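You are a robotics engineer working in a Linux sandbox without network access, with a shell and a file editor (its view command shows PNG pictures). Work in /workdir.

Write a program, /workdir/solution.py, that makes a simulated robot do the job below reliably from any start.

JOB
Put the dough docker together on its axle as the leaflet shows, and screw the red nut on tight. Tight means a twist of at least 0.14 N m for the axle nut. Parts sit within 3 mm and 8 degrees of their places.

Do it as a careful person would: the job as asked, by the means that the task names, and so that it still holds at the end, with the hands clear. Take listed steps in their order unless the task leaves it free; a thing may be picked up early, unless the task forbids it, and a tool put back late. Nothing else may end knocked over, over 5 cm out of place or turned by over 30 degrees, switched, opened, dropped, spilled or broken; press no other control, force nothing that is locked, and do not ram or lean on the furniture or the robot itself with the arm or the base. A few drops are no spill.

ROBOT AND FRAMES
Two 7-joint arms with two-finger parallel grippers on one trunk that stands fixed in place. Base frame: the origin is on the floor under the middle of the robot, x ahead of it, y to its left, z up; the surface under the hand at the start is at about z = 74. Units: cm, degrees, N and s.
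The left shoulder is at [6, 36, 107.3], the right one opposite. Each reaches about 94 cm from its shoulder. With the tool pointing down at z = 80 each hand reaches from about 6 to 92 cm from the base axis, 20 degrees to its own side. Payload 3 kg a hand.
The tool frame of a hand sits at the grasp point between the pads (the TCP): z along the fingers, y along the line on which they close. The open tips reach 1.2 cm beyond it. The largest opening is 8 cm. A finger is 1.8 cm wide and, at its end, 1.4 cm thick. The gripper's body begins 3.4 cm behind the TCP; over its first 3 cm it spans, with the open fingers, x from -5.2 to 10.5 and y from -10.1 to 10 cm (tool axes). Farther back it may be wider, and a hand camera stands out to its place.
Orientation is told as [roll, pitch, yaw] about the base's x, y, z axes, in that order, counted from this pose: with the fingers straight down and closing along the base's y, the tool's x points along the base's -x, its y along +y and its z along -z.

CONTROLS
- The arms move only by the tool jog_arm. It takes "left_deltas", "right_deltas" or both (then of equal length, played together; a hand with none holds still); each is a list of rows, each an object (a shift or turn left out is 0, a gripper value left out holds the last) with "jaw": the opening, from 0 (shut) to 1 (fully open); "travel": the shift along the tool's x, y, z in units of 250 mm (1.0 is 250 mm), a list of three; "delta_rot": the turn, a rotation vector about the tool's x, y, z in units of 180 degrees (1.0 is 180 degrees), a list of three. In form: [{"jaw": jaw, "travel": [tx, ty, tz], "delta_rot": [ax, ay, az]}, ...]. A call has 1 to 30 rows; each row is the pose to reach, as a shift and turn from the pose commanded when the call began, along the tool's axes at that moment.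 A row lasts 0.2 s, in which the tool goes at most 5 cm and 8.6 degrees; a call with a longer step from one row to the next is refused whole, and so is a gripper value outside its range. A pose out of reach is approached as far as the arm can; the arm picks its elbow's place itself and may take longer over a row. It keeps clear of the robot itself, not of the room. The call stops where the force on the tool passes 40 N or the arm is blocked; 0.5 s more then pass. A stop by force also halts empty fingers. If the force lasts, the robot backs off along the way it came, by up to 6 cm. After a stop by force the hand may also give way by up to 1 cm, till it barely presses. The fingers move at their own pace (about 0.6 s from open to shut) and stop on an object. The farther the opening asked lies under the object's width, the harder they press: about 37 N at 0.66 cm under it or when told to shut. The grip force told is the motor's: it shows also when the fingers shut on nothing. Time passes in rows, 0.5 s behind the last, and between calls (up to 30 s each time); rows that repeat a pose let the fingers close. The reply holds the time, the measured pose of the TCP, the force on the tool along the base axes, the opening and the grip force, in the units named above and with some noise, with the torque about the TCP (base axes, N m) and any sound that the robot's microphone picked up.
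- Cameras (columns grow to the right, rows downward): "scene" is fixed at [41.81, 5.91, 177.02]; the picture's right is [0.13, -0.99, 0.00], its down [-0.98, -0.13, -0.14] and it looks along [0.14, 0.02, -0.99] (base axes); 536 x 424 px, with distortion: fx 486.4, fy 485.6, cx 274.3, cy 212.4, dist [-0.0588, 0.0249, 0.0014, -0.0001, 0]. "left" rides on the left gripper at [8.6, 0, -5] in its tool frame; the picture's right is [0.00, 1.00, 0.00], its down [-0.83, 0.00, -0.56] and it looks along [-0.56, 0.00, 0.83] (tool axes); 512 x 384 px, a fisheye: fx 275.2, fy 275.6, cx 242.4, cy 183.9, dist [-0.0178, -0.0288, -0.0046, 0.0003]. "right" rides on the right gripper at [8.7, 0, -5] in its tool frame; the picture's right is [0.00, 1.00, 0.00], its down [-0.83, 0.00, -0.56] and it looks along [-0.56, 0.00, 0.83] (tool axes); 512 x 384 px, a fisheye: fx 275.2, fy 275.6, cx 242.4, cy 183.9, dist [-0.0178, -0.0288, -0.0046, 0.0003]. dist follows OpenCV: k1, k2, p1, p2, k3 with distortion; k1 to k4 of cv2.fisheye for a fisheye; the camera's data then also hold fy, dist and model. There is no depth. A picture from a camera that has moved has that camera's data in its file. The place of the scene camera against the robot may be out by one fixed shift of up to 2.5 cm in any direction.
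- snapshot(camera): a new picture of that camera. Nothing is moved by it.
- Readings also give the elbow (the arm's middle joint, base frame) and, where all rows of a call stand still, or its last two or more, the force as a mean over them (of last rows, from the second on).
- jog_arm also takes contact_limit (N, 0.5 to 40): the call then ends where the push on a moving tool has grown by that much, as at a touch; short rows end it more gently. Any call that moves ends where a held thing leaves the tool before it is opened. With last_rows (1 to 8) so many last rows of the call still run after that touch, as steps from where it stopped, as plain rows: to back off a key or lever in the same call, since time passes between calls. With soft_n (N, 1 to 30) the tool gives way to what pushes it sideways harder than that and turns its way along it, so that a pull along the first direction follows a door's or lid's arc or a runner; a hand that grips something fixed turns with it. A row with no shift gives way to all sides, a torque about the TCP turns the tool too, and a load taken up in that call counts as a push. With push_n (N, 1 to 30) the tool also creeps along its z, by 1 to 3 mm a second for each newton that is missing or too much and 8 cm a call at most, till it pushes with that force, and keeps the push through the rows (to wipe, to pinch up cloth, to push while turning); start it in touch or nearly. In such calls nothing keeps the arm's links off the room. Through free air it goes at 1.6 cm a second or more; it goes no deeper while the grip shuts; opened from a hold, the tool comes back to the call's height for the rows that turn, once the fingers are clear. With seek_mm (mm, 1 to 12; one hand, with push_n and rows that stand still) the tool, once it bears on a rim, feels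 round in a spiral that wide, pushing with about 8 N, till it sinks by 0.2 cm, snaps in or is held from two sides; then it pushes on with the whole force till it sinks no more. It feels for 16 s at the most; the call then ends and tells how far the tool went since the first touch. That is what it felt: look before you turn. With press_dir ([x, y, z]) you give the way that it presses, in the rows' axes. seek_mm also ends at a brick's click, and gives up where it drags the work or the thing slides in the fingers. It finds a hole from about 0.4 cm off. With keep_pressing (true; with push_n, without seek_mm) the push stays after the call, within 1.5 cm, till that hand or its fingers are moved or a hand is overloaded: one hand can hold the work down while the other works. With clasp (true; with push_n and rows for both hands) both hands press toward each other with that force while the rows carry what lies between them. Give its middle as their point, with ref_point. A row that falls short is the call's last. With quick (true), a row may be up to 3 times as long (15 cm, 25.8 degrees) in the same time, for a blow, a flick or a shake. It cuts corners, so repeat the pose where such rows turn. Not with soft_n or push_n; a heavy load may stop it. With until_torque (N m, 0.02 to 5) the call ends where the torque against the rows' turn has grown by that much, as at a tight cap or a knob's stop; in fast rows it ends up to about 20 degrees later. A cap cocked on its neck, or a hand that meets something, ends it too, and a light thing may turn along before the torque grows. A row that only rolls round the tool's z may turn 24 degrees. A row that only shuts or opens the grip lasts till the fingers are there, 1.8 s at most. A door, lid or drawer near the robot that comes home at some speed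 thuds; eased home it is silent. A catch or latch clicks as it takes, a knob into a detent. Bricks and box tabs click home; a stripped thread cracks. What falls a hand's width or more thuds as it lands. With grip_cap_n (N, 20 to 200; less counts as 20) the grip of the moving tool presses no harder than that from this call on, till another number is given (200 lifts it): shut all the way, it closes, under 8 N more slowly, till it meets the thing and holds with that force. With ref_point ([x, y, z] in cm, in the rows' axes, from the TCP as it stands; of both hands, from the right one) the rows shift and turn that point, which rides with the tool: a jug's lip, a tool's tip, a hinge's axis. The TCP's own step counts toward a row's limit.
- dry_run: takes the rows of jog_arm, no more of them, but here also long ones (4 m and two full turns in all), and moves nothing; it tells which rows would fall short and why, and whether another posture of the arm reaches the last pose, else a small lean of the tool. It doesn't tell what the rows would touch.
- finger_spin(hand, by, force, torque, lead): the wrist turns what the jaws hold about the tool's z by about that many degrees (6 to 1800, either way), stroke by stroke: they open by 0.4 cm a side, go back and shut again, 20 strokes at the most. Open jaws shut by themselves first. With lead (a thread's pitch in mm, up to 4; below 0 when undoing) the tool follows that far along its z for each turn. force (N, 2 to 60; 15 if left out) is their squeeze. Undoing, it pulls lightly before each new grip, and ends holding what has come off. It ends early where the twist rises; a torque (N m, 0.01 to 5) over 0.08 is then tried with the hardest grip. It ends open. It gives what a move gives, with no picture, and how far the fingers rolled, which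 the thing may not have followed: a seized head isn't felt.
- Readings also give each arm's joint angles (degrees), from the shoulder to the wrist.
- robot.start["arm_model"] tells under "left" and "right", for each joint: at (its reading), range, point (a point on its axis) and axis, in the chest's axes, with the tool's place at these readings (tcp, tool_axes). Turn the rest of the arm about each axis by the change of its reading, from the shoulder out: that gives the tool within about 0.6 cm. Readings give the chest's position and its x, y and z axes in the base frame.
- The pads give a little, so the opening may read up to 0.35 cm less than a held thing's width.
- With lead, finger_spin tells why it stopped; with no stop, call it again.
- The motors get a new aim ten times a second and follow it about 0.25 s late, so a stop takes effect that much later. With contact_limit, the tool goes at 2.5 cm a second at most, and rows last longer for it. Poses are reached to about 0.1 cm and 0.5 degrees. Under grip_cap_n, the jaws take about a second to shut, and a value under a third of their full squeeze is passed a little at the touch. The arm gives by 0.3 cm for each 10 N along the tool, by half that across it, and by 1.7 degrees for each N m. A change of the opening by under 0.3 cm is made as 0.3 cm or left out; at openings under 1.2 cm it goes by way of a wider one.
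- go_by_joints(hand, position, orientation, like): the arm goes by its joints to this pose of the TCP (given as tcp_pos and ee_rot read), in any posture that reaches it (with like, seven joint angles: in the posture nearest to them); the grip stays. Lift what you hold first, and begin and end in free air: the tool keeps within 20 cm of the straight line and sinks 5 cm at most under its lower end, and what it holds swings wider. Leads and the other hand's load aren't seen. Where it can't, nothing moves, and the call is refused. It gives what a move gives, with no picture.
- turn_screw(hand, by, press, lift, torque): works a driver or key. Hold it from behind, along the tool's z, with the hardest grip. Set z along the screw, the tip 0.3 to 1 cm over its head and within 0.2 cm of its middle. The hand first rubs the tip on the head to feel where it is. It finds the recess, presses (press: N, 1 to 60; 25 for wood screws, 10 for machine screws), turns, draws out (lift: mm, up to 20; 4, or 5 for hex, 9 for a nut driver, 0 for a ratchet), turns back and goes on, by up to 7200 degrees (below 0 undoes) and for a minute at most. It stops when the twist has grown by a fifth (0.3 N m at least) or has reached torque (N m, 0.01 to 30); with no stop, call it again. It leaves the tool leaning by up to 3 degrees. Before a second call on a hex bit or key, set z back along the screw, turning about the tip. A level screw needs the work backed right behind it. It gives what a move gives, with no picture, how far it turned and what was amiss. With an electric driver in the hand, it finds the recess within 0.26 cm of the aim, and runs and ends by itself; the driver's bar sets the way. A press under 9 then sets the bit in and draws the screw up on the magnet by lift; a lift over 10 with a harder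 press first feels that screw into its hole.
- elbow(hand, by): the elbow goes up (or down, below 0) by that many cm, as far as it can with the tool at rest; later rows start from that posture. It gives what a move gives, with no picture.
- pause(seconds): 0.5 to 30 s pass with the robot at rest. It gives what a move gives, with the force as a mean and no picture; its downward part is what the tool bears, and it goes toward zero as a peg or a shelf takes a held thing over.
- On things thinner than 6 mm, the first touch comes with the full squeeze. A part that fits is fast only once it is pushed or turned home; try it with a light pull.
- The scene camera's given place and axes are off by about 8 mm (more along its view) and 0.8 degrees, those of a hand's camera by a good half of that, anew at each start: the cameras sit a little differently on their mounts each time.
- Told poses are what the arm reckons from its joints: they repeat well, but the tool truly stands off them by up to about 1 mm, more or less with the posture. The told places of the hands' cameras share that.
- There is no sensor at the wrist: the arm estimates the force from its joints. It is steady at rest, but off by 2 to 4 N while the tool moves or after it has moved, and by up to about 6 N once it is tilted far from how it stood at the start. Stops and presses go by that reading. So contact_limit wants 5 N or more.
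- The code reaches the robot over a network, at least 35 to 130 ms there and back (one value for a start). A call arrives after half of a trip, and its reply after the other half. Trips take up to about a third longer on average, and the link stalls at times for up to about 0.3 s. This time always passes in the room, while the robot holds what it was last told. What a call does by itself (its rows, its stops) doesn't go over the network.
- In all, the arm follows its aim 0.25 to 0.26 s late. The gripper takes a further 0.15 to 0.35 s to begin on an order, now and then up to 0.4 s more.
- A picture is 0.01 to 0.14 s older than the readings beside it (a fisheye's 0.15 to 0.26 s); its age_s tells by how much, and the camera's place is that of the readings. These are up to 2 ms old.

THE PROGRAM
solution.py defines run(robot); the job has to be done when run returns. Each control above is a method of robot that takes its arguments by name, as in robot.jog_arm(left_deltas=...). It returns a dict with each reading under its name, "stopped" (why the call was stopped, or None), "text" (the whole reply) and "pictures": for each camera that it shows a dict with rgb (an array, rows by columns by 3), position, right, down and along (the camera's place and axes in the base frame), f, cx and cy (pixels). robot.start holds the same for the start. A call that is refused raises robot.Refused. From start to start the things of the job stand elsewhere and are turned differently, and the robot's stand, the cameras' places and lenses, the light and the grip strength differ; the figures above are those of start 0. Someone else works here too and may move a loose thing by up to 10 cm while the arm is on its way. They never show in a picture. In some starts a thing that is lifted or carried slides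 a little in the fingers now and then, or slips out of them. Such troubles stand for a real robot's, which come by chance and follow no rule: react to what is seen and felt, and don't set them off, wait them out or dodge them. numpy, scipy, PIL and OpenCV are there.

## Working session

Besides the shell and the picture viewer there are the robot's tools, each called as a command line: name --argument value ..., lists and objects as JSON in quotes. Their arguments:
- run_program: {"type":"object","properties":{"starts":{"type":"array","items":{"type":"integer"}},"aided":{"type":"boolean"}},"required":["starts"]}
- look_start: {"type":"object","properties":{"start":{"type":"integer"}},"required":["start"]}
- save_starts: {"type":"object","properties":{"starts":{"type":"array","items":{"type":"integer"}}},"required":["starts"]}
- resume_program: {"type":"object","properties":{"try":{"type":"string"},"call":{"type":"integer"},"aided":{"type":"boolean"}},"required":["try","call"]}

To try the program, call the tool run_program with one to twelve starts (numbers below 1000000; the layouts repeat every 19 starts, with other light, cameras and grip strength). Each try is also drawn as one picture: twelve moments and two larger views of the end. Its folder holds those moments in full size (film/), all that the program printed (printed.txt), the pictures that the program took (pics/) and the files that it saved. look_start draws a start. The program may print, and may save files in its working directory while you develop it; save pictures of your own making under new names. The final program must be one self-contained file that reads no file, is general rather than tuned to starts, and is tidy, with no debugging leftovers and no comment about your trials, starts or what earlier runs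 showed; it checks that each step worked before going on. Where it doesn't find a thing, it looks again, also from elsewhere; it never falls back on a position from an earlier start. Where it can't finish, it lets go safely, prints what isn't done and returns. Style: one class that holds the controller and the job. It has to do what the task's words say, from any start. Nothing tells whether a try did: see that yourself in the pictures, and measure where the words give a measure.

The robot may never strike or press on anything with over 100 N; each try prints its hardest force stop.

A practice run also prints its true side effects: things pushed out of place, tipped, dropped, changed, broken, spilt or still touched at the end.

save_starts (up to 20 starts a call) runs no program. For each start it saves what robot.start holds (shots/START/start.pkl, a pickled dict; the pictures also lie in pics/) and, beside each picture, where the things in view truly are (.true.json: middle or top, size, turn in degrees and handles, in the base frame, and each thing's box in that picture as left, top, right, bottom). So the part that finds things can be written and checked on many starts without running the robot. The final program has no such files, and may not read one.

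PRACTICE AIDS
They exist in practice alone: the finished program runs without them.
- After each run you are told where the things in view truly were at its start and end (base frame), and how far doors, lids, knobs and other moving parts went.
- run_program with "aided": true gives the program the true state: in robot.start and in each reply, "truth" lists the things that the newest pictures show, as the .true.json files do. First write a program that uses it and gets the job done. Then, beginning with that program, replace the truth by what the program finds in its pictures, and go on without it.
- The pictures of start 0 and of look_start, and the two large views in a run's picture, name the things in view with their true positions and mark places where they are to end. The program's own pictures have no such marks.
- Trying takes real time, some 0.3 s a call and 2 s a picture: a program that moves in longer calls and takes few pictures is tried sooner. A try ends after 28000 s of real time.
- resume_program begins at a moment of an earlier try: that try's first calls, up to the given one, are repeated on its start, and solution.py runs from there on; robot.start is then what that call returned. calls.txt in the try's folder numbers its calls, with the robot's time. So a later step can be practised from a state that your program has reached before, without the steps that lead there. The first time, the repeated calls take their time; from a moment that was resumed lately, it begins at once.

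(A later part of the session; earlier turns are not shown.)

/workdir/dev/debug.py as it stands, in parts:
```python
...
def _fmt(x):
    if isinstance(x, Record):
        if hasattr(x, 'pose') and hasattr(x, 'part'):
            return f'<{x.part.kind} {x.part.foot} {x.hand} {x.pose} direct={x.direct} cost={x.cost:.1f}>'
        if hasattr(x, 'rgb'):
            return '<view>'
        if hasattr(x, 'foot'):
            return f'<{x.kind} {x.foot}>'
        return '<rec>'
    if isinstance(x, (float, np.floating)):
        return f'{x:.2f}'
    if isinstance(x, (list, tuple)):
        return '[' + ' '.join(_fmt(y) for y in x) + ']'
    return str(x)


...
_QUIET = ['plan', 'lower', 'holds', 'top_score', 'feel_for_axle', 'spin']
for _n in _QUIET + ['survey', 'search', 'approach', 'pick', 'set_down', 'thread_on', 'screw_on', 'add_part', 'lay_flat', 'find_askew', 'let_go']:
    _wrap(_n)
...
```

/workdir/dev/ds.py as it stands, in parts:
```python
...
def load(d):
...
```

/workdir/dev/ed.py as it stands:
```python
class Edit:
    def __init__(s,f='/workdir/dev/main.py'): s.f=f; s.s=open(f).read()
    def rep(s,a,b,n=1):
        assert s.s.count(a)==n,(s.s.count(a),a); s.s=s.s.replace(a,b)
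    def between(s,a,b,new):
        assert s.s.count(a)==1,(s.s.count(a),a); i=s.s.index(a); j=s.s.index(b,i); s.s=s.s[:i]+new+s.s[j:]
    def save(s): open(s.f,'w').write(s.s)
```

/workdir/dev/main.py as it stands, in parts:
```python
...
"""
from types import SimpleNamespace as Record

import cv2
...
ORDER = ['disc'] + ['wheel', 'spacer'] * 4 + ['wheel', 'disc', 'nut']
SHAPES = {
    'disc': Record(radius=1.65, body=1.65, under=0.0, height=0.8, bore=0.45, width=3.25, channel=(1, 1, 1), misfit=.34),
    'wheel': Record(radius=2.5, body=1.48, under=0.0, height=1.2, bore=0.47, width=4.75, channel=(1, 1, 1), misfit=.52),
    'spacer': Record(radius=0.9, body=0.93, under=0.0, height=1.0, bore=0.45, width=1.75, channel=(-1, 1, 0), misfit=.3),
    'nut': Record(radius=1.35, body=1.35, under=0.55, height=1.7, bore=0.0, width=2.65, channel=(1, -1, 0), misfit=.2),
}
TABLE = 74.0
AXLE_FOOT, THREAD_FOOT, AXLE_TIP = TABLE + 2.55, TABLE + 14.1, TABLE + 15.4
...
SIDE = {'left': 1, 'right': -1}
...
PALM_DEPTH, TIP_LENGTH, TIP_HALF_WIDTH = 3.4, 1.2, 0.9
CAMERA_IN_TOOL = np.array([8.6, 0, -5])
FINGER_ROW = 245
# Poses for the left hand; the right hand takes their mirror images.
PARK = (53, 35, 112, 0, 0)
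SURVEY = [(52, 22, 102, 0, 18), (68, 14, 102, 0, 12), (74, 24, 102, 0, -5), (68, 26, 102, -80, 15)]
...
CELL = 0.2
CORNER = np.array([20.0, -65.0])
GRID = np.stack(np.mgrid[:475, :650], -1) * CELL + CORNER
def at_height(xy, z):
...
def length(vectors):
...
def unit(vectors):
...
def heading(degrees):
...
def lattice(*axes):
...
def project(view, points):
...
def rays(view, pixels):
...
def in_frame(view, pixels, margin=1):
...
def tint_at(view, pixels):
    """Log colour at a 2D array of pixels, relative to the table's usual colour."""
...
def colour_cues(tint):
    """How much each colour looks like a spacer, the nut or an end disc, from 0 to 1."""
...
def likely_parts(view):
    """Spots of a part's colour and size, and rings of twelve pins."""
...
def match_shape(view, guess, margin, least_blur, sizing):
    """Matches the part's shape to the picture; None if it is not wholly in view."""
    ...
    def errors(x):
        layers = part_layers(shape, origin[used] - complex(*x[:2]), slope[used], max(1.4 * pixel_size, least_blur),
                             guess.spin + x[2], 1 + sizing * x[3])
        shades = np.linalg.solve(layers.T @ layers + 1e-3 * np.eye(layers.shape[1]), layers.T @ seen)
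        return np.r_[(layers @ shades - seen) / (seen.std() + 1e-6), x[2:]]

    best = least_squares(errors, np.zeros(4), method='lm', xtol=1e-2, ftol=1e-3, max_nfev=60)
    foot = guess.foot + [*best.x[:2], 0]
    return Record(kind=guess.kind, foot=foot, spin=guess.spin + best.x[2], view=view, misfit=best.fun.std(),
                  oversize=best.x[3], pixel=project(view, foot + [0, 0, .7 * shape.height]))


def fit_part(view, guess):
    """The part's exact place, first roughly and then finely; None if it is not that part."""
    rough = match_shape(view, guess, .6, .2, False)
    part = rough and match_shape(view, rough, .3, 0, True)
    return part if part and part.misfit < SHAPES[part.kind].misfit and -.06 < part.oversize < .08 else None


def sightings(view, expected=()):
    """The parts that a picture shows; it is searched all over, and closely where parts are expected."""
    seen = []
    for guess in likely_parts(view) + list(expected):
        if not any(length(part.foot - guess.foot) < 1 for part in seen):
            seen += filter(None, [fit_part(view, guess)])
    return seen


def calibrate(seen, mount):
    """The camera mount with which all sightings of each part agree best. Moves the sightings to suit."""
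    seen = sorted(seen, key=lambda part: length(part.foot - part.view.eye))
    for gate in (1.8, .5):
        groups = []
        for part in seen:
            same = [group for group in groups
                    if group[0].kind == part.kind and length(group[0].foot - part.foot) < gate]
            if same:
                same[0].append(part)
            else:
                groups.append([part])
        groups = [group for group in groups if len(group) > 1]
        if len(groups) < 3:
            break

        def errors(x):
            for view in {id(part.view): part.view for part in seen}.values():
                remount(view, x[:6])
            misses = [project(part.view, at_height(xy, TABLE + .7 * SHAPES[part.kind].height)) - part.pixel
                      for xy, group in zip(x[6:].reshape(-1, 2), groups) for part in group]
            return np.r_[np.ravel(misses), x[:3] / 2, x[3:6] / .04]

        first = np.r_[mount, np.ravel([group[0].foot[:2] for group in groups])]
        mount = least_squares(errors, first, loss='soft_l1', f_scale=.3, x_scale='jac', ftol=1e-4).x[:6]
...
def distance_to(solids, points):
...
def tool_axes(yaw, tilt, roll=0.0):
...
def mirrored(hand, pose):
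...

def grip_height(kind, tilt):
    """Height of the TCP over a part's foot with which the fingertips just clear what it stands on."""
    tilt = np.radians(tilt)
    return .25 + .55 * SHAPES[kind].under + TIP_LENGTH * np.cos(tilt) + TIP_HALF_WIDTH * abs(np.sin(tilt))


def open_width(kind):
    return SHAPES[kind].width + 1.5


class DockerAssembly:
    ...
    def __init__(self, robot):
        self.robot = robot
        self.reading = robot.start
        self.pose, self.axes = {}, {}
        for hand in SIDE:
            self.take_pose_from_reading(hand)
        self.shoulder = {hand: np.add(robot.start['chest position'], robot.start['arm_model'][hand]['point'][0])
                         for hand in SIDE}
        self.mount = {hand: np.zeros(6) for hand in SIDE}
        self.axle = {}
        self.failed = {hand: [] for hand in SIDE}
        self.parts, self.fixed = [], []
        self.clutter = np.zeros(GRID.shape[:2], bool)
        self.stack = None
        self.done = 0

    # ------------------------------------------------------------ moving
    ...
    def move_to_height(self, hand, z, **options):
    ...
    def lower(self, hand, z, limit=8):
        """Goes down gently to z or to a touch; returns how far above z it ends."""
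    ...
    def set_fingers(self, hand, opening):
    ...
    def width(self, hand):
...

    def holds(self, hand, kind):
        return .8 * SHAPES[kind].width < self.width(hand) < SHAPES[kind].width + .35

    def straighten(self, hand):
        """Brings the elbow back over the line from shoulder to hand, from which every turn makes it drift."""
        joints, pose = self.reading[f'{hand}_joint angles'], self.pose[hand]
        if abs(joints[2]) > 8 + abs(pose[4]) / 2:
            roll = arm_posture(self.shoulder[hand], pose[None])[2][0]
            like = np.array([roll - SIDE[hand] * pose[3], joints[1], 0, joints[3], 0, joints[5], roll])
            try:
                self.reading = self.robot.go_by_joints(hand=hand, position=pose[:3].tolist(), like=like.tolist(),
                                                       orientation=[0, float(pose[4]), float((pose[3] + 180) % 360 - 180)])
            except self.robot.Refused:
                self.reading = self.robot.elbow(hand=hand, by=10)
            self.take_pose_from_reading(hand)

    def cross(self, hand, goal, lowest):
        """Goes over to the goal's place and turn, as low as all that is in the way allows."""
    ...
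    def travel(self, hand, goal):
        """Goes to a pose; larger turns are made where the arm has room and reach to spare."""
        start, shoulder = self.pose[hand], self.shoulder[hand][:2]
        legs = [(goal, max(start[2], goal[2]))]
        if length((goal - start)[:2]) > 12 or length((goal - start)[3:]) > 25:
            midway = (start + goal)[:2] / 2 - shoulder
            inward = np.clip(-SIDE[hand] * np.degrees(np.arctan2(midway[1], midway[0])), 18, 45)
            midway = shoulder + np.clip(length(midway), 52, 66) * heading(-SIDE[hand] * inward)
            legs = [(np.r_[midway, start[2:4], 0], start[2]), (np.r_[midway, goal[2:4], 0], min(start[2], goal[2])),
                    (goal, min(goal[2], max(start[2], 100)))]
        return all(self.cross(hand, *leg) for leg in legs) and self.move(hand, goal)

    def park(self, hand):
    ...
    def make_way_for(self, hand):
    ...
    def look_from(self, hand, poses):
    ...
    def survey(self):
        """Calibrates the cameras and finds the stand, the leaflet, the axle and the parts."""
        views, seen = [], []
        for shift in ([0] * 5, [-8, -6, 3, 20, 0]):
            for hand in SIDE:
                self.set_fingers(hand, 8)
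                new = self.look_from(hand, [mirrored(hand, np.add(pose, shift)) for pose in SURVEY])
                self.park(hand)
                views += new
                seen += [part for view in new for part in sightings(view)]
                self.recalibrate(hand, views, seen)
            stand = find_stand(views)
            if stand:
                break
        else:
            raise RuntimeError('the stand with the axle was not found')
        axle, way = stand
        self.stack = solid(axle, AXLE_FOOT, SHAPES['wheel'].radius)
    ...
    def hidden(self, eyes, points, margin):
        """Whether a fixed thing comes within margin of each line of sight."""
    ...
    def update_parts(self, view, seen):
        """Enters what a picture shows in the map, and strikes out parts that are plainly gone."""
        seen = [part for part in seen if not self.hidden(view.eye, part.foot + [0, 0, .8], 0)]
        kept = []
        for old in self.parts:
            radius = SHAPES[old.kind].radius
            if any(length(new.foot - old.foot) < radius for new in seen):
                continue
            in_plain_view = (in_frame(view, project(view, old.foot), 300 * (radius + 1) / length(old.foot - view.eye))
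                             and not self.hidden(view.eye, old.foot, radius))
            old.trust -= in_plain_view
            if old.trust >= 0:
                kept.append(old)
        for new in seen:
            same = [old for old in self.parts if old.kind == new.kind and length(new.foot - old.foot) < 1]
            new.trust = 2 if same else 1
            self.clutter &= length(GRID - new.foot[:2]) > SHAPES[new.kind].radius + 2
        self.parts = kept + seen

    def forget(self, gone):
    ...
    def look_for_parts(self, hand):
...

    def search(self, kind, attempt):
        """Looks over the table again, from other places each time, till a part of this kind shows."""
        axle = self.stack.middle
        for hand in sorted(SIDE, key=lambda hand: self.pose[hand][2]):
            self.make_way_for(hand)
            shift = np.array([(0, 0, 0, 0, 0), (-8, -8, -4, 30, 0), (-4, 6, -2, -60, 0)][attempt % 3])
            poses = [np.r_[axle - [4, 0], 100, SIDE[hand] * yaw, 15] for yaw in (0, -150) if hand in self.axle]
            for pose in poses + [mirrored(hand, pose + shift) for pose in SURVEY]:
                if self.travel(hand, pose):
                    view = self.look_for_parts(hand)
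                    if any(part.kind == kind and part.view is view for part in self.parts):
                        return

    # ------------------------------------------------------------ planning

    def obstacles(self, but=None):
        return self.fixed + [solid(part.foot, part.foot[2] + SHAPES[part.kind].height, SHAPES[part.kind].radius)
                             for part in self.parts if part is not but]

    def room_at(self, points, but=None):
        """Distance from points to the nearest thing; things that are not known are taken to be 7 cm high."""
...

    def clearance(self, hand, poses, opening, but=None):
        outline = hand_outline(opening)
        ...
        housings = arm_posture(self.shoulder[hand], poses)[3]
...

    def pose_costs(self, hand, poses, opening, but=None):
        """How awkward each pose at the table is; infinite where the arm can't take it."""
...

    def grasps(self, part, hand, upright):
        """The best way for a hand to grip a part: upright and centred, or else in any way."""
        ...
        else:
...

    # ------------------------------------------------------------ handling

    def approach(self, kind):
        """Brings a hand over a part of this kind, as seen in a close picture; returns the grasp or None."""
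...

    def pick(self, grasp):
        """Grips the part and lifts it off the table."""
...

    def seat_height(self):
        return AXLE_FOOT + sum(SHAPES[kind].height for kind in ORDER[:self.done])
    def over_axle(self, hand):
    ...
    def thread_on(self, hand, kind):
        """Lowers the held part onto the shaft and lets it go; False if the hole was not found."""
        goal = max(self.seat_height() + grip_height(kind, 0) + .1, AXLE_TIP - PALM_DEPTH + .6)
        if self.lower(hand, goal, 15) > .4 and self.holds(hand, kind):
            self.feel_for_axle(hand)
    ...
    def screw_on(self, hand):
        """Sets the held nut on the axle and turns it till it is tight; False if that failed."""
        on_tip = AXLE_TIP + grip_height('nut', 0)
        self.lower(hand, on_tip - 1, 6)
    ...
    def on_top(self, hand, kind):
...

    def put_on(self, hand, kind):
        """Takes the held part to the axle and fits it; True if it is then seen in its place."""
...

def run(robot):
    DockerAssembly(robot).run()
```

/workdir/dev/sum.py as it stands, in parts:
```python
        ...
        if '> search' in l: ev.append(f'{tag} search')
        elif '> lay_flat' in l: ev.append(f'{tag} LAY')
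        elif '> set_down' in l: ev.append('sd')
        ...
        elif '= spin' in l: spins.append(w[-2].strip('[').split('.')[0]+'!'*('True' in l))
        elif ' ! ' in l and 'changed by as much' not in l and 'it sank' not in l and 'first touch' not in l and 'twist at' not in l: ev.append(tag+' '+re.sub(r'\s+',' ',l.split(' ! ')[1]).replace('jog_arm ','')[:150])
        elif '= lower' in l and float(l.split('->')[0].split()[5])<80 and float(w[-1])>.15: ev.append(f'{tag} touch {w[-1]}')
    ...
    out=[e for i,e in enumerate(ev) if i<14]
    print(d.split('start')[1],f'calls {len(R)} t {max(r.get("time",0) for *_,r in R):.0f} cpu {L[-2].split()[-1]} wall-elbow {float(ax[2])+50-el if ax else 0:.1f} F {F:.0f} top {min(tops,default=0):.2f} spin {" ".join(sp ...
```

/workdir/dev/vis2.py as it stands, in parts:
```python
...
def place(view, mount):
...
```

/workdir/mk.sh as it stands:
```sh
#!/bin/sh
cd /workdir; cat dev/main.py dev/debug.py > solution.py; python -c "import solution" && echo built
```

View /workdir/tmp/a.png

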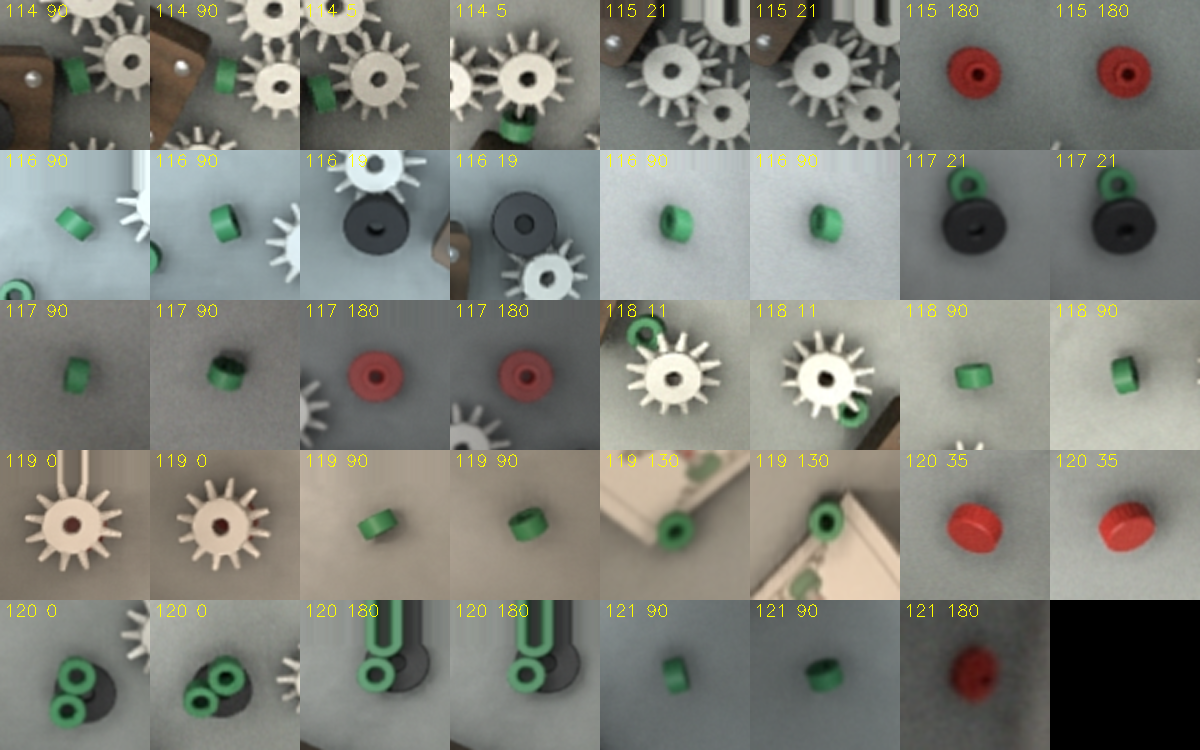

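```bash
cd /workdir/dev && export OMP_NUM_THREADS=1 OPENBLAS_NUM_THREADS=1 && cat > t24.py <<'E'
from t23 import *
import time
PROF={'spacer':([(.9,0),(.9,1)],(0,90)),'nut':([(1.35,.55),(1.35,1.7),(.65,0)],(0,35,90,180))}
def find_lie(views,kind,foot,wz=8,wb=1):
    shape,ways=SHAPES[kind],heading(np.arange(0,360,15)); outlines=[]
    for view in views:
        pixels=np.stack(np.mgrid[-45:45:.5,-45:45:.5],-1)+project(view,foot+[0,0,.8])
        blobs=ndimage.label(colour_cues(tint_at(view,pixels))[kind]>.5)[0]
        which=np.bincount(blobs[70:110,70:110].ravel(),minlength=2)[1:].argmax()+1
        if (blobs==which).any(): outlines.append((view,(pixels[blobs==which]@ways.T).max(0)))
    rings=np.concatenate([at_height(r*ways,z-(shape.under+shape.height)/2) for r,z in PROF[kind][0]])
    out=[]
    for lean in PROF[kind][1]:
        best=[]
        for toward in range(0,360 if lean%180 else 1,10):
            body=Rotation.from_euler('yz',[lean,toward],degrees=True).apply(rings); rest=np.r_[foot[:2],TABLE-body[:,2].min()]
            def errors(x): return np.r_[np.ravel([(project(v,body+rest+x[:3])@ways.T).max(0)+x[3]-o for v,o in outlines]),wz*x[2],wb*x[3]]
            r=least_squares(errors,np.zeros(4),method='lm',xtol=1e-2,ftol=1e-2)
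            best.append((np.sqrt(2*r.cost/len(r.fun)),lean,toward,rest+r.x[:3],r.x[2:]))
        out.append(min(best,key=lambda b:b[0]))
    return sorted(out,key=lambda b:b[0])
def pickviews(V,t):
    V=sorted(V,key=lambda v:length(v.eye-t.centre)); out=[]
    for v in V:
        if all(unit(v.eye-t.centre)@unit(u.eye-t.centre)<.95 for u in out): out.append(v)
    return out[:3]
np.set_printoptions(precision=2,suppress=True)
def allgroups():
    for V in R:
        G={}
        for v in V:
            for t in v.truth:
                if t.kind in PROF and t.centre[2]<76 and in_frame(v,project(v,t.centre),20): G.setdefault((t.kind,*np.round(t.centre,1)),[t,[]])[1].append(v)
        yield from G.values()
for t,V in allgroups():
    W=pickviews(V,t)
    if len(W)<2: continue
    t0=time.time(); r=find_lie(W,t.kind,np.r_[t.centre[:2]+[.2,-.1],74])
    print(W[0].run,t.kind,t.tilt,t.yaw,'d',np.round([length(v.eye-t.centre) for v in W]),'->',r[0][1],r[0][2],'rms %.2f next %.2f(%d)'%(r[0][0],r[1][0],r[1][1]),r[0][3]-t.centre,r[0][4])
print(time.time()-t0)
E
python t24.py
```

```text
114 spacer 90 19.0 d [25. 27. 27.] -> 90 290 rms 0.78 next 1.26(0) [0.05 0.01 0.07] [0.07 0.43]
114 nut 0 159.0 d [25. 29. 33.] -> 0 0 rms 0.44 next 0.60(35) [0.09 0.03 0.24] [0.01 0.15]
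114 spacer 0 121.0 d [26. 26. 36.] -> 0 0 rms 0.42 next 1.09(90) [0.01 0.1  0.03] [0.03 0.36]
114 spacer 0 -158.0 d [28. 42.] -> 0 0 rms 0.27 next 0.69(90) [0.03 0.09 0.06] [0.06 0.43]
115 spacer 0 127.0 d [31. 33. 35.] -> 0 0 rms 0.85 next 1.17(90) [-0.14 -0.2   0.04] [ 0.04 -0.35]
115 spacer 0 13.0 d [25. 28. 29.] -> 0 0 rms 0.41 next 0.95(90) [-0.05 -0.08  0.1 ] [0.1  0.07]
115 spacer 180 78.0 d [26. 29. 31.] -> 0 0 rms 0.66 next 0.92(90) [-0.12 -0.07  0.18] [ 0.18 -0.18]
115 nut 180 107.0 d [24. 26. 27.] -> 180 0 rms 0.39 next 0.53(0) [-0.08 -0.08 -0.11] [ 0.12 -0.2 ]
116 spacer 0 -67.0 d [25. 27. 28.] -> 0 0 rms 0.44 next 0.93(90) [-0.07  0.03  0.11] [0.11 0.11]
116 spacer 90 -132.0 d [24. 25. 27.] -> 90 320 rms 0.40 next 1.34(0) [-0.07 -0.05 -0.06] [-0.06 -0.23]
116 nut 0 177.0 d [26. 26. 27.] -> 35 140 rms 0.91 next 1.17(0) [-0.07  0.02  0.51] [ 0.11 -0.15]
116 spacer 90 -124.0 d [26. 27. 27.] -> 90 330 rms 0.41 next 1.06(0) [-0.09 -0.05  0.09] [ 0.09 -0.15]
117 spacer 0 102.0 d [25. 26. 27.] -> 90 80 rms 1.31 next 1.38(0) [ 0.05 -0.03  0.35] [-0.05  0.19]
117 spacer 0 135.0 d [25. 25. 30.] -> 0 0 rms 1.94 next 2.11(90) [-0.   -0.05  0.42] [ 0.42 -0.75]
117 spacer 90 15.0 d [27. 27. 27.] -> 90 290 rms 0.42 next 0.98(0) [0.02 0.07 0.01] [ 0.01 -0.08]
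117 nut 180 -49.0 d [24. 27. 27.] -> 180 0 rms 0.47 next 0.62(0) [ 0.09  0.04 -0.14] [ 0.08 -0.09]
117 spacer 0 -6.0 d [24. 31. 31.] -> 0 0 rms 0.43 next 1.09(90) [0.01 0.07 0.12] [0.12 0.22]
118 spacer 180 92.0 d [27. 29. 31.] -> 0 0 rms 0.36 next 0.90(90) [ 0.06 -0.09  0.08] [0.08 0.17]
118 spacer 180 -80.0 d [25. 28. 29.] -> 0 0 rms 0.98 next 1.09(90) [ 0.08 -0.08  0.15] [0.15 0.63]
118 spacer 0 -172.0 d [26. 28. 28.] -> 0 0 rms 0.92 next 1.25(90) [-0.02 -0.22  0.1 ] [ 0.1  -0.11]
118 spacer 90 163.0 d [25. 27. 28.] -> 90 70 rms 0.29 next 1.20(0) [0.06 0.02 0.02] [ 0.02 -0.14]
118 nut 0 -49.0 d [30. 36. 36.] -> 0 0 rms 0.27 next 0.49(35) [-0.02  0.    0.2 ] [-0.02 -0.13]
119 spacer 0 121.0 d [28. 30. 32.] -> 0 0 rms 0.30 next 0.66(90) [0.01 0.11 0.04] [0.04 0.12]
119 nut 0 163.0 d [24. 27. 28.] -> 180 0 rms 5.49 next 5.61(0) [-0.28  0.1  -1.5 ] [ -1.18 -11.62]
119 spacer 90 -35.0 d [24. 26. 27.] -> 90 230 rms 0.39 next 1.21(0) [-0.11  0.12  0.05] [ 0.05 -0.12]
119 spacer 130 -112.0 d [39. 44. 45.] -> 90 190 rms 0.52 next 0.64(0) [-0.25  0.18 -0.01] [0.09 0.31]
120 nut 35 -73.0 d [26. 27. 27.] -> 35 20 rms 0.35 next 0.98(0) [0.07 0.11 0.25] [-0.05  0.08]
120 spacer 0 117.0 d [24. 26. 27.] -> 90 110 rms 2.46 next 3.19(0) [0.91 0.37 0.02] [0.42 7.71]
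120 spacer 180 -72.0 d [23. 24. 26.] -> 90 290 rms 2.76 next 3.45(0) [-0.85 -0.12 -0.13] [0.27 7.4 ]
121 spacer 90 -103.0 d [26. 27. 27.] -> 90 170 rms 0.45 next 1.03(0) [-0.02  0.06  0.05] [ 0.05 -0.37]
121 spacer 0 13.0 d [25. 28. 28.] -> 90 110 rms 2.28 next 3.10(0) [1.05 0.36 0.04] [-0.36  6.82]
121 spacer 180 -129.0 d [25. 28. 29.] -> 90 290 rms 2.28 next 3.10(0) [-0.84 -0.24  0.04] [-0.36  6.82]
0.06581711769104004
```

```bash
cd /workdir && cp dev/main.py dev/main_v2.py && python - <<'E'
import sys; sys.path.insert(0,'dev')
from ed import Edit
e=Edit()
e.rep("from types import SimpleNamespace as Record\n","from collections import namedtuple\nfrom types import SimpleNamespace as Record\n")
e.between("SHAPES = {","TABLE = 74.0",'''# Outer and body radius, height of the body's underside and top, bore radius, width in the fingers,
# mix of colours that shows it best, misfit allowed in a picture, and the leans at which it can rest.
Shape = namedtuple('Shape', 'radius body under height bore width channel misfit leans')
SHAPES = {
    'disc': Shape(1.65, 1.65, 0, 0.8, 0.45, 3.25, (1, 1, 1), .34, ()),
    'wheel': Shape(2.5, 1.48, 0, 1.2, 0.47, 4.75, (1, 1, 1), .5, ()),
    'spacer': Shape(0.9, 0.93, 0, 1.0, 0.45, 1.75, (-1, 1, 0), .25, (0, 90)),
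    'nut': Shape(1.35, 1.35, 0.55, 1.7, 0, 2.65, (1, -1, 0), .15, (0, 35, 90, 180)),
}
BOSS_RADIUS = 0.65
''')
e.rep("FINGER_ROW = 245\n","FINGER_ROW = 245\nTILTS = np.arange(-35, 46, 5)\n")
e.rep('''    return Record(kind=guess.kind, foot=foot, spin=guess.spin + best.x[2], view=view, misfit=best.fun.std(),
                  oversize=best.x[3], pixel=project(view, foot + [0, 0, .7 * shape.height]))
''','''    return Record(kind=guess.kind, foot=foot, spin=guess.spin + best.x[2], lean=0, toward=0, view=view,
                  pixel=project(view, foot + [0, 0, .7 * shape.height]),
                  misfit=best.fun.std(), oversize=best.x[3], contrast=seen.std())
''')
e.between("def fit_part(view, guess):","def calibrate(",'''def fit_part(view, guess):
    """The part's exact place; it is sure if it matches one that lies flat and free. None if it is no such part."""
    rough = match_shape(view, guess, .6, .2, False)
    part = rough and match_shape(view, rough, .3, 0, True)
    if not part or part.misfit > .7 or not -.4 < part.oversize < .2:
        return None
    part.sure = part.misfit < SHAPES[part.kind].misfit and -.05 < part.oversize < .06
    if not part.sure:
        part.foot, part.spin = guess.foot, guess.spin
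    return part


def sightings(view, expected=()):
    """The parts that a picture shows; it is searched all over, and closely where parts are expected."""
    seen = [part for part in (fit_part(view, guess) for guess in likely_parts(view)) if part]
    for guess in expected:
        if not any(length(part.foot - guess.foot) < 1 for part in seen):
            part = fit_part(view, guess)
            if part and part.sure and length(part.foot - guess.foot) < 1:
                seen.append(part)
    return seen


def find_lie(views, part):
    """Enters where and how a spacer or nut rests, if its outlines in several pictures agree on that."""
    shape, ways, outlines = SHAPES[part.kind], heading(np.arange(0, 360, 15)), []
    for view in views:
        pixels = np.stack(np.mgrid[-45:45:.5, -45:45:.5], -1) + project(view, part.foot + [0, 0, .8])
        blobs = ndimage.label(colour_cues(tint_at(view, pixels))[part.kind] > .5)[0]
        blob = blobs == np.bincount(blobs[70:110, 70:110].ravel(), minlength=2)[1:].argmax() + 1
        if blob.any():
            outlines.append((view, (pixels[blob] @ ways.T).max(0)))
    if len(outlines) < 2:
        return
    rings = np.concatenate([at_height(radius * ways, z - (shape.under + shape.height) / 2) for radius, z in
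                            [(shape.radius, shape.under), (shape.radius, shape.height), (BOSS_RADIUS, 0)]])
    fits = []
    for lean, toward in lattice(shape.leans, range(0, 360, 10)):
        body = Rotation.from_euler('yz', [lean, toward], degrees=True).apply(rings)
        body += part.foot - [0, 0, body[:, 2].min()]

        def errors(x):
            return np.ravel([(project(view, body + [*x[:2], 0]) @ ways.T).max(0) + np.tanh(x[2]) - outline
                             for view, outline in outlines])

        fit = least_squares(errors, np.zeros(3), method='lm', xtol=1e-2, ftol=1e-2)
        fits.append((np.sqrt(np.mean(fit.fun ** 2)), lean, toward, *fit.x[:2]))
    misfit, lean, toward, *shift = min(fits)
    if misfit < 1.5:
        part.foot, part.lean, part.toward, part.sure = part.foot + [*shift, 0], lean, toward, lean == 0


''')
e.between("def grip_height(kind, tilt):","def open_width(kind):",'''def grip_height(tilt):
    """Height of the TCP over a part's foot with which the fingertips just clear what it stands on."""
    return .25 + TIP_LENGTH * np.cos(np.radians(tilt)) + TIP_HALF_WIDTH * abs(np.sin(np.radians(tilt)))


def best_release(part, yaw, tilt):
    """For each grasp, the tilt at which to let the part go so that it stands best, and the cost of that."""
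    lean, turn = np.radians(part.lean), np.radians(TILTS - tilt[:, None])
    ahead = np.sin(lean) * np.cos(np.radians(part.toward - yaw))[:, None]
    up = np.cos(lean) * np.cos(turn) - ahead * np.sin(turn)
    costs = np.degrees(np.arccos(np.clip(up if part.kind == 'nut' else abs(up), -1, 1))) / 8 + abs(TILTS) / 200
    return TILTS[costs.argmin(1)], costs.min(1)


''')
e.rep('''        self.stack = None
''','''        self.stack = None
        self.astray = None
''')
e.between("    def holds(self, hand, kind):","    def straighten(",'''    def holds(self, hand):
        return self.width(hand) > .6 and self.reading[f'{hand}_grip_force'] > 8

''')
e.rep('''        legs = [(goal, max(start[2], goal[2]))]
        if length((goal - start)[:2]) > 12 or length((goal - start)[3:]) > 25:
''','''        shift, turn = length((goal - start)[:2]), length((goal - start)[3:])
        legs = [(goal, max(start[2], goal[2]))] if shift > 1.5 or turn > 10 else []
        if shift > 12 or turn > 25:
''')
e.rep("seen += [part for view in new for part in sightings(view)]","seen += [part for view in new for part in sightings(view) if part.sure]",2)
e.rep('''        seen = [part for part in seen if not self.hidden(view.eye, part.foot + [0, 0, .8], 0)]
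''','''        seen = [part for part in seen if not self.hidden(view.eye, part.foot + [0, 0, .8], 0 if part.sure else .4)
                and (part.sure or part.kind == self.astray and self.to_clutter(part.foot) > 1.5)]
''')
e.rep('''            self.clutter &= length(GRID - new.foot[:2]) > SHAPES[new.kind].radius + 2
''','''            if new.sure:
                self.clutter &= length(GRID - new.foot[:2]) > SHAPES[new.kind].radius + 2
''')
e.between("    def search(self, kind, attempt):","    # ------------------------------------------------------------ planning",'''    def known(self, kind):
        return [part for part in self.parts if part.kind == kind]

    def needed(self, kind):
        return ORDER[self.done:].count(kind)

    def search(self, kind, attempt):
        """Looks over the table again, from other places each time, till no part of this kind is missing."""
        self.astray, axle = kind, self.stack.middle
        shift = np.array([(0, 0, 0, 0, 0), (-8, -8, -4, 30, 0), (-4, 6, -2, -60, 0)][attempt % 3])
        for hand in sorted(SIDE, key=lambda hand: self.pose[hand][2]):
            self.make_way_for(hand)
            self.set_fingers(hand, 8)
            poses = [np.r_[axle - [4, 0], 100, SIDE[hand] * yaw, 15] for yaw in (0, -150) if hand in self.axle]
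            for pose in poses + [mirrored(hand, pose + shift) for pose in SURVEY]:
                if self.travel(hand, pose):
                    self.look_for_parts(hand)
                    if sum(part.sure for part in self.known(kind)) >= self.needed(kind) and self.plan(kind):
                        return

''')
e.between("    def room_at(self, points, but=None):","    def clearance(",'''    def to_clutter(self, points):
        """Distance from points to the things that are not known; they are taken to be 7 cm high."""
        beside = cv2.distanceTransform(np.uint8(~self.clutter), cv2.DIST_L2, 5) * CELL
        cells = np.clip((points[..., :2] - CORNER) / CELL, 0, np.array(beside.shape) - 1).astype(int)
        return np.hypot(beside[cells[..., 0], cells[..., 1]], np.maximum(points[..., 2] - TABLE - 7, 0))

    def room_at(self, points, but=None):
        return np.minimum(self.to_clutter(points), distance_to(self.obstacles(but), points))

''')
e.between("    def grasps(self, part, hand, upright):","    # ------------------------------------------------------------ handling",'''    def grasp_for(self, part, hand, upright):
        """The best way for a hand to grip a part: upright and centred, or else in any way."""
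        wheel = part.kind == 'wheel'
        between_pins = wheel * (np.degrees(part.spin) % 30 + 15)
        if upright:
            yaw, tilt, off_centre = lattice(between_pins + np.arange(-270, 241, 30 if wheel else 10), [0], [0]).T
        else:
            yaw, tilt, off_centre = lattice(between_pins + np.arange(-270, 241, 10), TILTS, np.linspace(-.9, .9, 5)).T
        xy = part.foot[:2] + (off_centre + .25 * np.sin(np.radians(tilt)))[:, None] * heading(yaw)
        poses = np.column_stack([xy, TABLE + grip_height(tilt), yaw, tilt])
        eyes = poses[:, :3] + tool_axes(yaw, tilt) @ CAMERA_IN_TOOL + [0, 0, 8]
        release, costs = best_release(part, yaw, tilt)
        costs += (self.pose_costs(hand, poses, open_width(part.kind), part) + 3 * abs(off_centre)
                  + wheel * abs(np.sin(np.radians(yaw - between_pins) * 6)) / 2
                  + 5 * self.hidden(eyes, np.broadcast_to(part.foot, eyes.shape), .8 * SHAPES[part.kind].radius))
        for failed in self.failed[hand]:
            costs += 2 * (length((poses - failed) / [3, 3, 3, 35, 15]) < 1)
        best, direct = costs.argmin(), upright and part.sure and hand in self.axle
        return Record(part=part, hand=hand, pose=poses[best], release=release[best], direct=direct,
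                      cost=costs[best] + 3 * (not direct) - 6 * (not part.sure) + (2 - part.trust) / 4)

    def best_grasp(self, parts, hands):
        """A direct grasp can take the part straight to the axle. Parts that lie askew are put right first."""
        options = []
        for upright in (True, False):
            options += [self.grasp_for(part, hand, upright) for part in parts for hand in hands]
            best = min(options, key=lambda grasp: grasp.cost, default=None)
            if best and (best.direct and best.cost < 4 or not upright and np.isfinite(best.cost)):
                return best
        return None

    def plan(self, kind):
        return self.best_grasp(self.known(kind), SIDE)

''')
e.between("    def pick(self, grasp):","    def seat_height(self):",'''    def examine(self, grasp):
        """Looks from several sides at a part that may have tumbled, and plans the grasp anew."""
        hand, part = grasp.hand, grasp.part
        poses = np.array([np.r_[part.foot[:2] - 6 * heading(yaw), AXLE_TIP + 4, yaw, 0]
                          for yaw in SIDE[hand] * np.array([30, -60, -150])])
        views = [part.view] + self.look_from(hand, poses[np.isfinite(self.pose_costs(hand, poses, 8))])
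        find_lie([view for view in views if not self.hidden(view.eye, part.foot, SHAPES[part.kind].radius)], part)
        return self.best_grasp([part], [hand])

    def pick(self, grasp):
        """Grips the part and lifts it; the grasp stays direct only if it felt as expected."""
        hand, pose, hover = grasp.hand, grasp.pose, grasp.pose + [0, 0, 8, 0, 0]
        if self.travel(hand, hover):
            short = self.lower(hand, pose[2])
            if short < 1.4:
                self.set_fingers(hand, 0)
                self.forget(grasp.part)
                grasp.direct &= short < .3 and abs(self.width(hand) - SHAPES[grasp.part.kind].width) < .25
            self.move_to_height(hand, hover[2])
        if not self.holds(hand):
            self.failed[hand].append(pose)
        return self.holds(hand)

    def set_down(self, hand, tilt):
        """Puts the held part on a clear spot from which a hand can take it upright."""
        spots = self.stack.middle + lattice(np.arange(-24, 9, 2), np.arange(-26, 27, 2))
        room = np.minimum(self.room_at(at_height(spots, TABLE)), 8)
        stretch = np.min([abs(length(spots - self.shoulder[other][:2]) - 62) for other in self.axle], 0)
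        worth = room - np.maximum(stretch - 8, 0) - length(spots - self.pose[hand][:2]) / 25
        index, yaw = lattice(np.argsort(-worth)[:60], range(-210, 211, 30)).astype(int).T
        poses = np.column_stack(np.broadcast_arrays(*spots[index].T, TABLE + grip_height(tilt), yaw, tilt))
        opening = self.width(hand) + 1.5
        costs = self.pose_costs(hand, poses, opening) - worth[index]
        for best in np.argsort(costs)[:12:4]:
            pose = poses[best]
            if self.holds(hand) and np.isfinite(costs[best]) and self.travel(hand, pose + [0, 0, 8, 0, 0]):
                self.lower(hand, pose[2])
                self.set_fingers(hand, opening)
                self.cross(hand, np.r_[pose[:4], 0], pose[2] + 12)
        if self.holds(hand):
            raise RuntimeError('a part could not be set down')

''')
e.rep("grip_height(kind, 0)","grip_height(0)")
e.rep("grip_height('nut', 0)","grip_height(0)")
e.rep("> .4 and self.holds(hand, kind):","> .4 and self.holds(hand):")
e.between("    def put_on(self, hand, kind):","def run(robot):",'''    def fit_on(self, hand, kind):
        """Fits the part that is held over the axle; True if it is then seen in its place."""
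        fitted = self.screw_on(hand) if kind == 'nut' else self.thread_on(hand, kind)
        self.move_to_height(hand, AXLE_TIP + 4)
        return fitted and self.on_top(hand, kind)

    def regain(self, hand, kind):
        """Deals with a part that slipped out, if it landed on the axle: it may hang on the tip or be in its place."""
        self.set_fingers(hand, open_width(kind))
        if self.travel(hand, self.over_axle(hand)) and self.lower(hand, AXLE_TIP + .6) < 1:
            self.set_fingers(hand, SHAPES[kind].width - .7)
            if self.holds(hand):
                return self.fit_on(hand, kind)
        self.set_fingers(hand, open_width(kind))
        return kind != 'nut' and self.on_top(hand, kind)

    def put_on(self, hand, kind):
        if self.travel(hand, self.over_axle(hand)) and self.holds(hand) and self.fit_on(hand, kind):
            return True
        return not self.holds(hand) and self.regain(hand, kind)

    def add_part(self, kind):
        self.astray = None
        for attempt in range(14):
            if len(self.known(kind)) < self.needed(kind) or not self.plan(kind):
                self.search(kind, attempt)
            grasp = self.approach(kind)
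            if grasp and self.astray and SHAPES[kind].leans:
                grasp = self.examine(grasp)
            picked = grasp and self.pick(grasp)
            if picked and grasp.direct and self.put_on(grasp.hand, kind):
                return
            if not picked or grasp.direct:
                self.astray = kind
            if grasp:
                if self.holds(grasp.hand):
                    self.set_down(grasp.hand, grasp.release)
                self.set_fingers(grasp.hand, open_width(kind))
                self.look_for_parts(grasp.hand)
        raise RuntimeError(f'the {kind} could not be put on the axle')

    def run(self):
        try:
            self.survey()
            for kind in ORDER:
                self.add_part(kind)
                self.stack.top = self.seat_height() + SHAPES[kind].height
                self.done += 1
        except (RuntimeError, self.robot.Refused) as trouble:
            print(f'Stopped: {trouble}. Not done: {", ".join(ORDER[self.done:])}.')
        for hand in SIDE:
            self.park(hand)


''')
e.save()
e=Edit('/workdir/dev/debug.py')
e.rep("'lay_flat', 'find_askew', 'let_go'","'examine', 'regain'")
e.rep("{x.pose} direct={x.direct}","{x.pose} rel={x.release} sure={x.part.sure} lean={x.part.lean},{x.part.toward} direct={x.direct}")
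e.save()
e=Edit('/workdir/dev/sum.py')
e.rep("""elif '> lay_flat' in l: ev.append(f'{tag} LAY')""","""elif '< examine' in l: ev.append(f'{tag} exam '+re.search(r'lean=([\\d.]+)',l)[1])
        elif '< regain' in l: ev.append(f'{tag} regain {w[-1]}')""")
e.rep("""elif ' ! ' in l and""","""elif ' ! ' in l and "{'heard': 'thud'}" not in l and""")
e.rep("i<14","i<22"); e.rep("len(ev)-14","len(ev)-22"); e.rep("len(ev)>14","len(ev)>22")
e.save()
E
./mk.sh; cd dev; export OMP_NUM_THREADS=1 OPENBLAS_NUM_THREADS=1; cat > t25.py <<'E'
"""phantoms on empty table; sure / doubtful statistics"""
from ds import *
from multiprocessing import Pool
R=pickle.load(open('../tmp/cands.pkl','rb'))
def job(i):
    cv2.setNumThreads(1); v,L=R[i]; rng=np.random.default_rng(i); out=[]
    for g in L:
        p=fit_part(v,g)
        if g.true and p: out.append((g.kind,'close' if v.eye[2]<93 and length(project(v,g.foot)-[242,170])<100 else 'far',p.sure,p.misfit,p.oversize,p.contrast))
        elif p and g.foot[1]<-28 and g.kind=='disc': out.append((g.kind,'kit',p.sure,p.misfit,p.oversize,p.contrast))
    for k in SHAPES:
        for _ in range(2):
            r=rays(v,rng.uniform([120,40],[360,220])); f=v.eye+r*(74-v.eye[2])/r[2]
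            if any(length(t.centre[:2]-f[:2])<5 for t in v.truth) or f[0]>80: continue
            p=fit_part(v,Record(kind=k,foot=f,spin=0))
            if p: out.append((k,'empty',p.sure and length(p.foot-f)<1,p.misfit,p.oversize,p.contrast))
    return out
if __name__=='__main__':
    O=sum(Pool(2).map(job,range(len(R))),[]); np.set_printoptions(precision=2,suppress=True)
    for k in SHAPES:
        for c in('close','far','empty','kit'):
            a=np.array([o[2:] for o in O if o[:2]==(k,c)],float)
            if len(a): s=a[a[:,0]>0]; print(k,c,len(a),'sure',len(s),'misfit',np.percentile(a[:,1],[0,50,100]),'size',np.percentile(a[:,2],[0,50,100]),'contrast of sure',np.percentile(s[:,3],[0,5,50,100]) if len(s) else '', s[:5,1:3].tolist() if c=='kit' else '')
E
python t25.py
```

```text
built
disc close 31 sure 31 misfit [0.14 0.2  0.29] size [-0.01  0.01  0.03] contrast of sure [0.53 0.56 0.67 0.87] 
disc far 272 sure 252 misfit [0.09 0.19 0.66] size [-0.2   0.01  0.15] contrast of sure [0.43 0.58 0.77 1.16] 
disc empty 216 sure 0 misfit [0.16 0.54 0.7 ] size [-0.4  -0.2   0.18] contrast of sure  
disc kit 123 sure 0 misfit [0.12 0.38 0.68] size [-0.4  -0.13  0.18] contrast of sure  []
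wheel close 74 sure 73 misfit [0.22 0.28 0.68] size [-0.02  0.    0.06] contrast of sure [0.64 0.85 1.03 1.39] 
wheel far 553 sure 518 misfit [0.16 0.28 0.7 ] size [-0.09  0.    0.17] contrast of sure [0.53 0.72 0.92 1.55] 
wheel empty 245 sure 7 misfit [0.21 0.5  0.7 ] size [-0.4  -0.13  0.2 ] contrast of sure [0.12 0.12 0.55 0.81] 
spacer close 59 sure 59 misfit [0.1  0.13 0.22] size [-0.01  0.01  0.02] contrast of sure [0.11 0.13 0.15 0.21] 
spacer far 489 sure 455 misfit [0.06 0.13 0.65] size [-0.25 -0.    0.18] contrast of sure [0.1  0.11 0.14 0.21] 
spacer empty 32 sure 0 misfit [0.39 0.61 0.69] size [-0.4   0.01  0.2 ] contrast of sure  
nut close 11 sure 11 misfit [0.08 0.1  0.12] size [-0.01 -0.    0.01] contrast of sure [0.31 0.31 0.34 0.38] 
nut far 175 sure 174 misfit [0.04 0.07 0.35] size [-0.36 -0.01  0.02] contrast of sure [0.27 0.29 0.34 0.47] 
nut empty 50 sure 0 misfit [0.28 0.6  0.69] size [-0.36 -0.01  0.2 ] contrast of sure  
```

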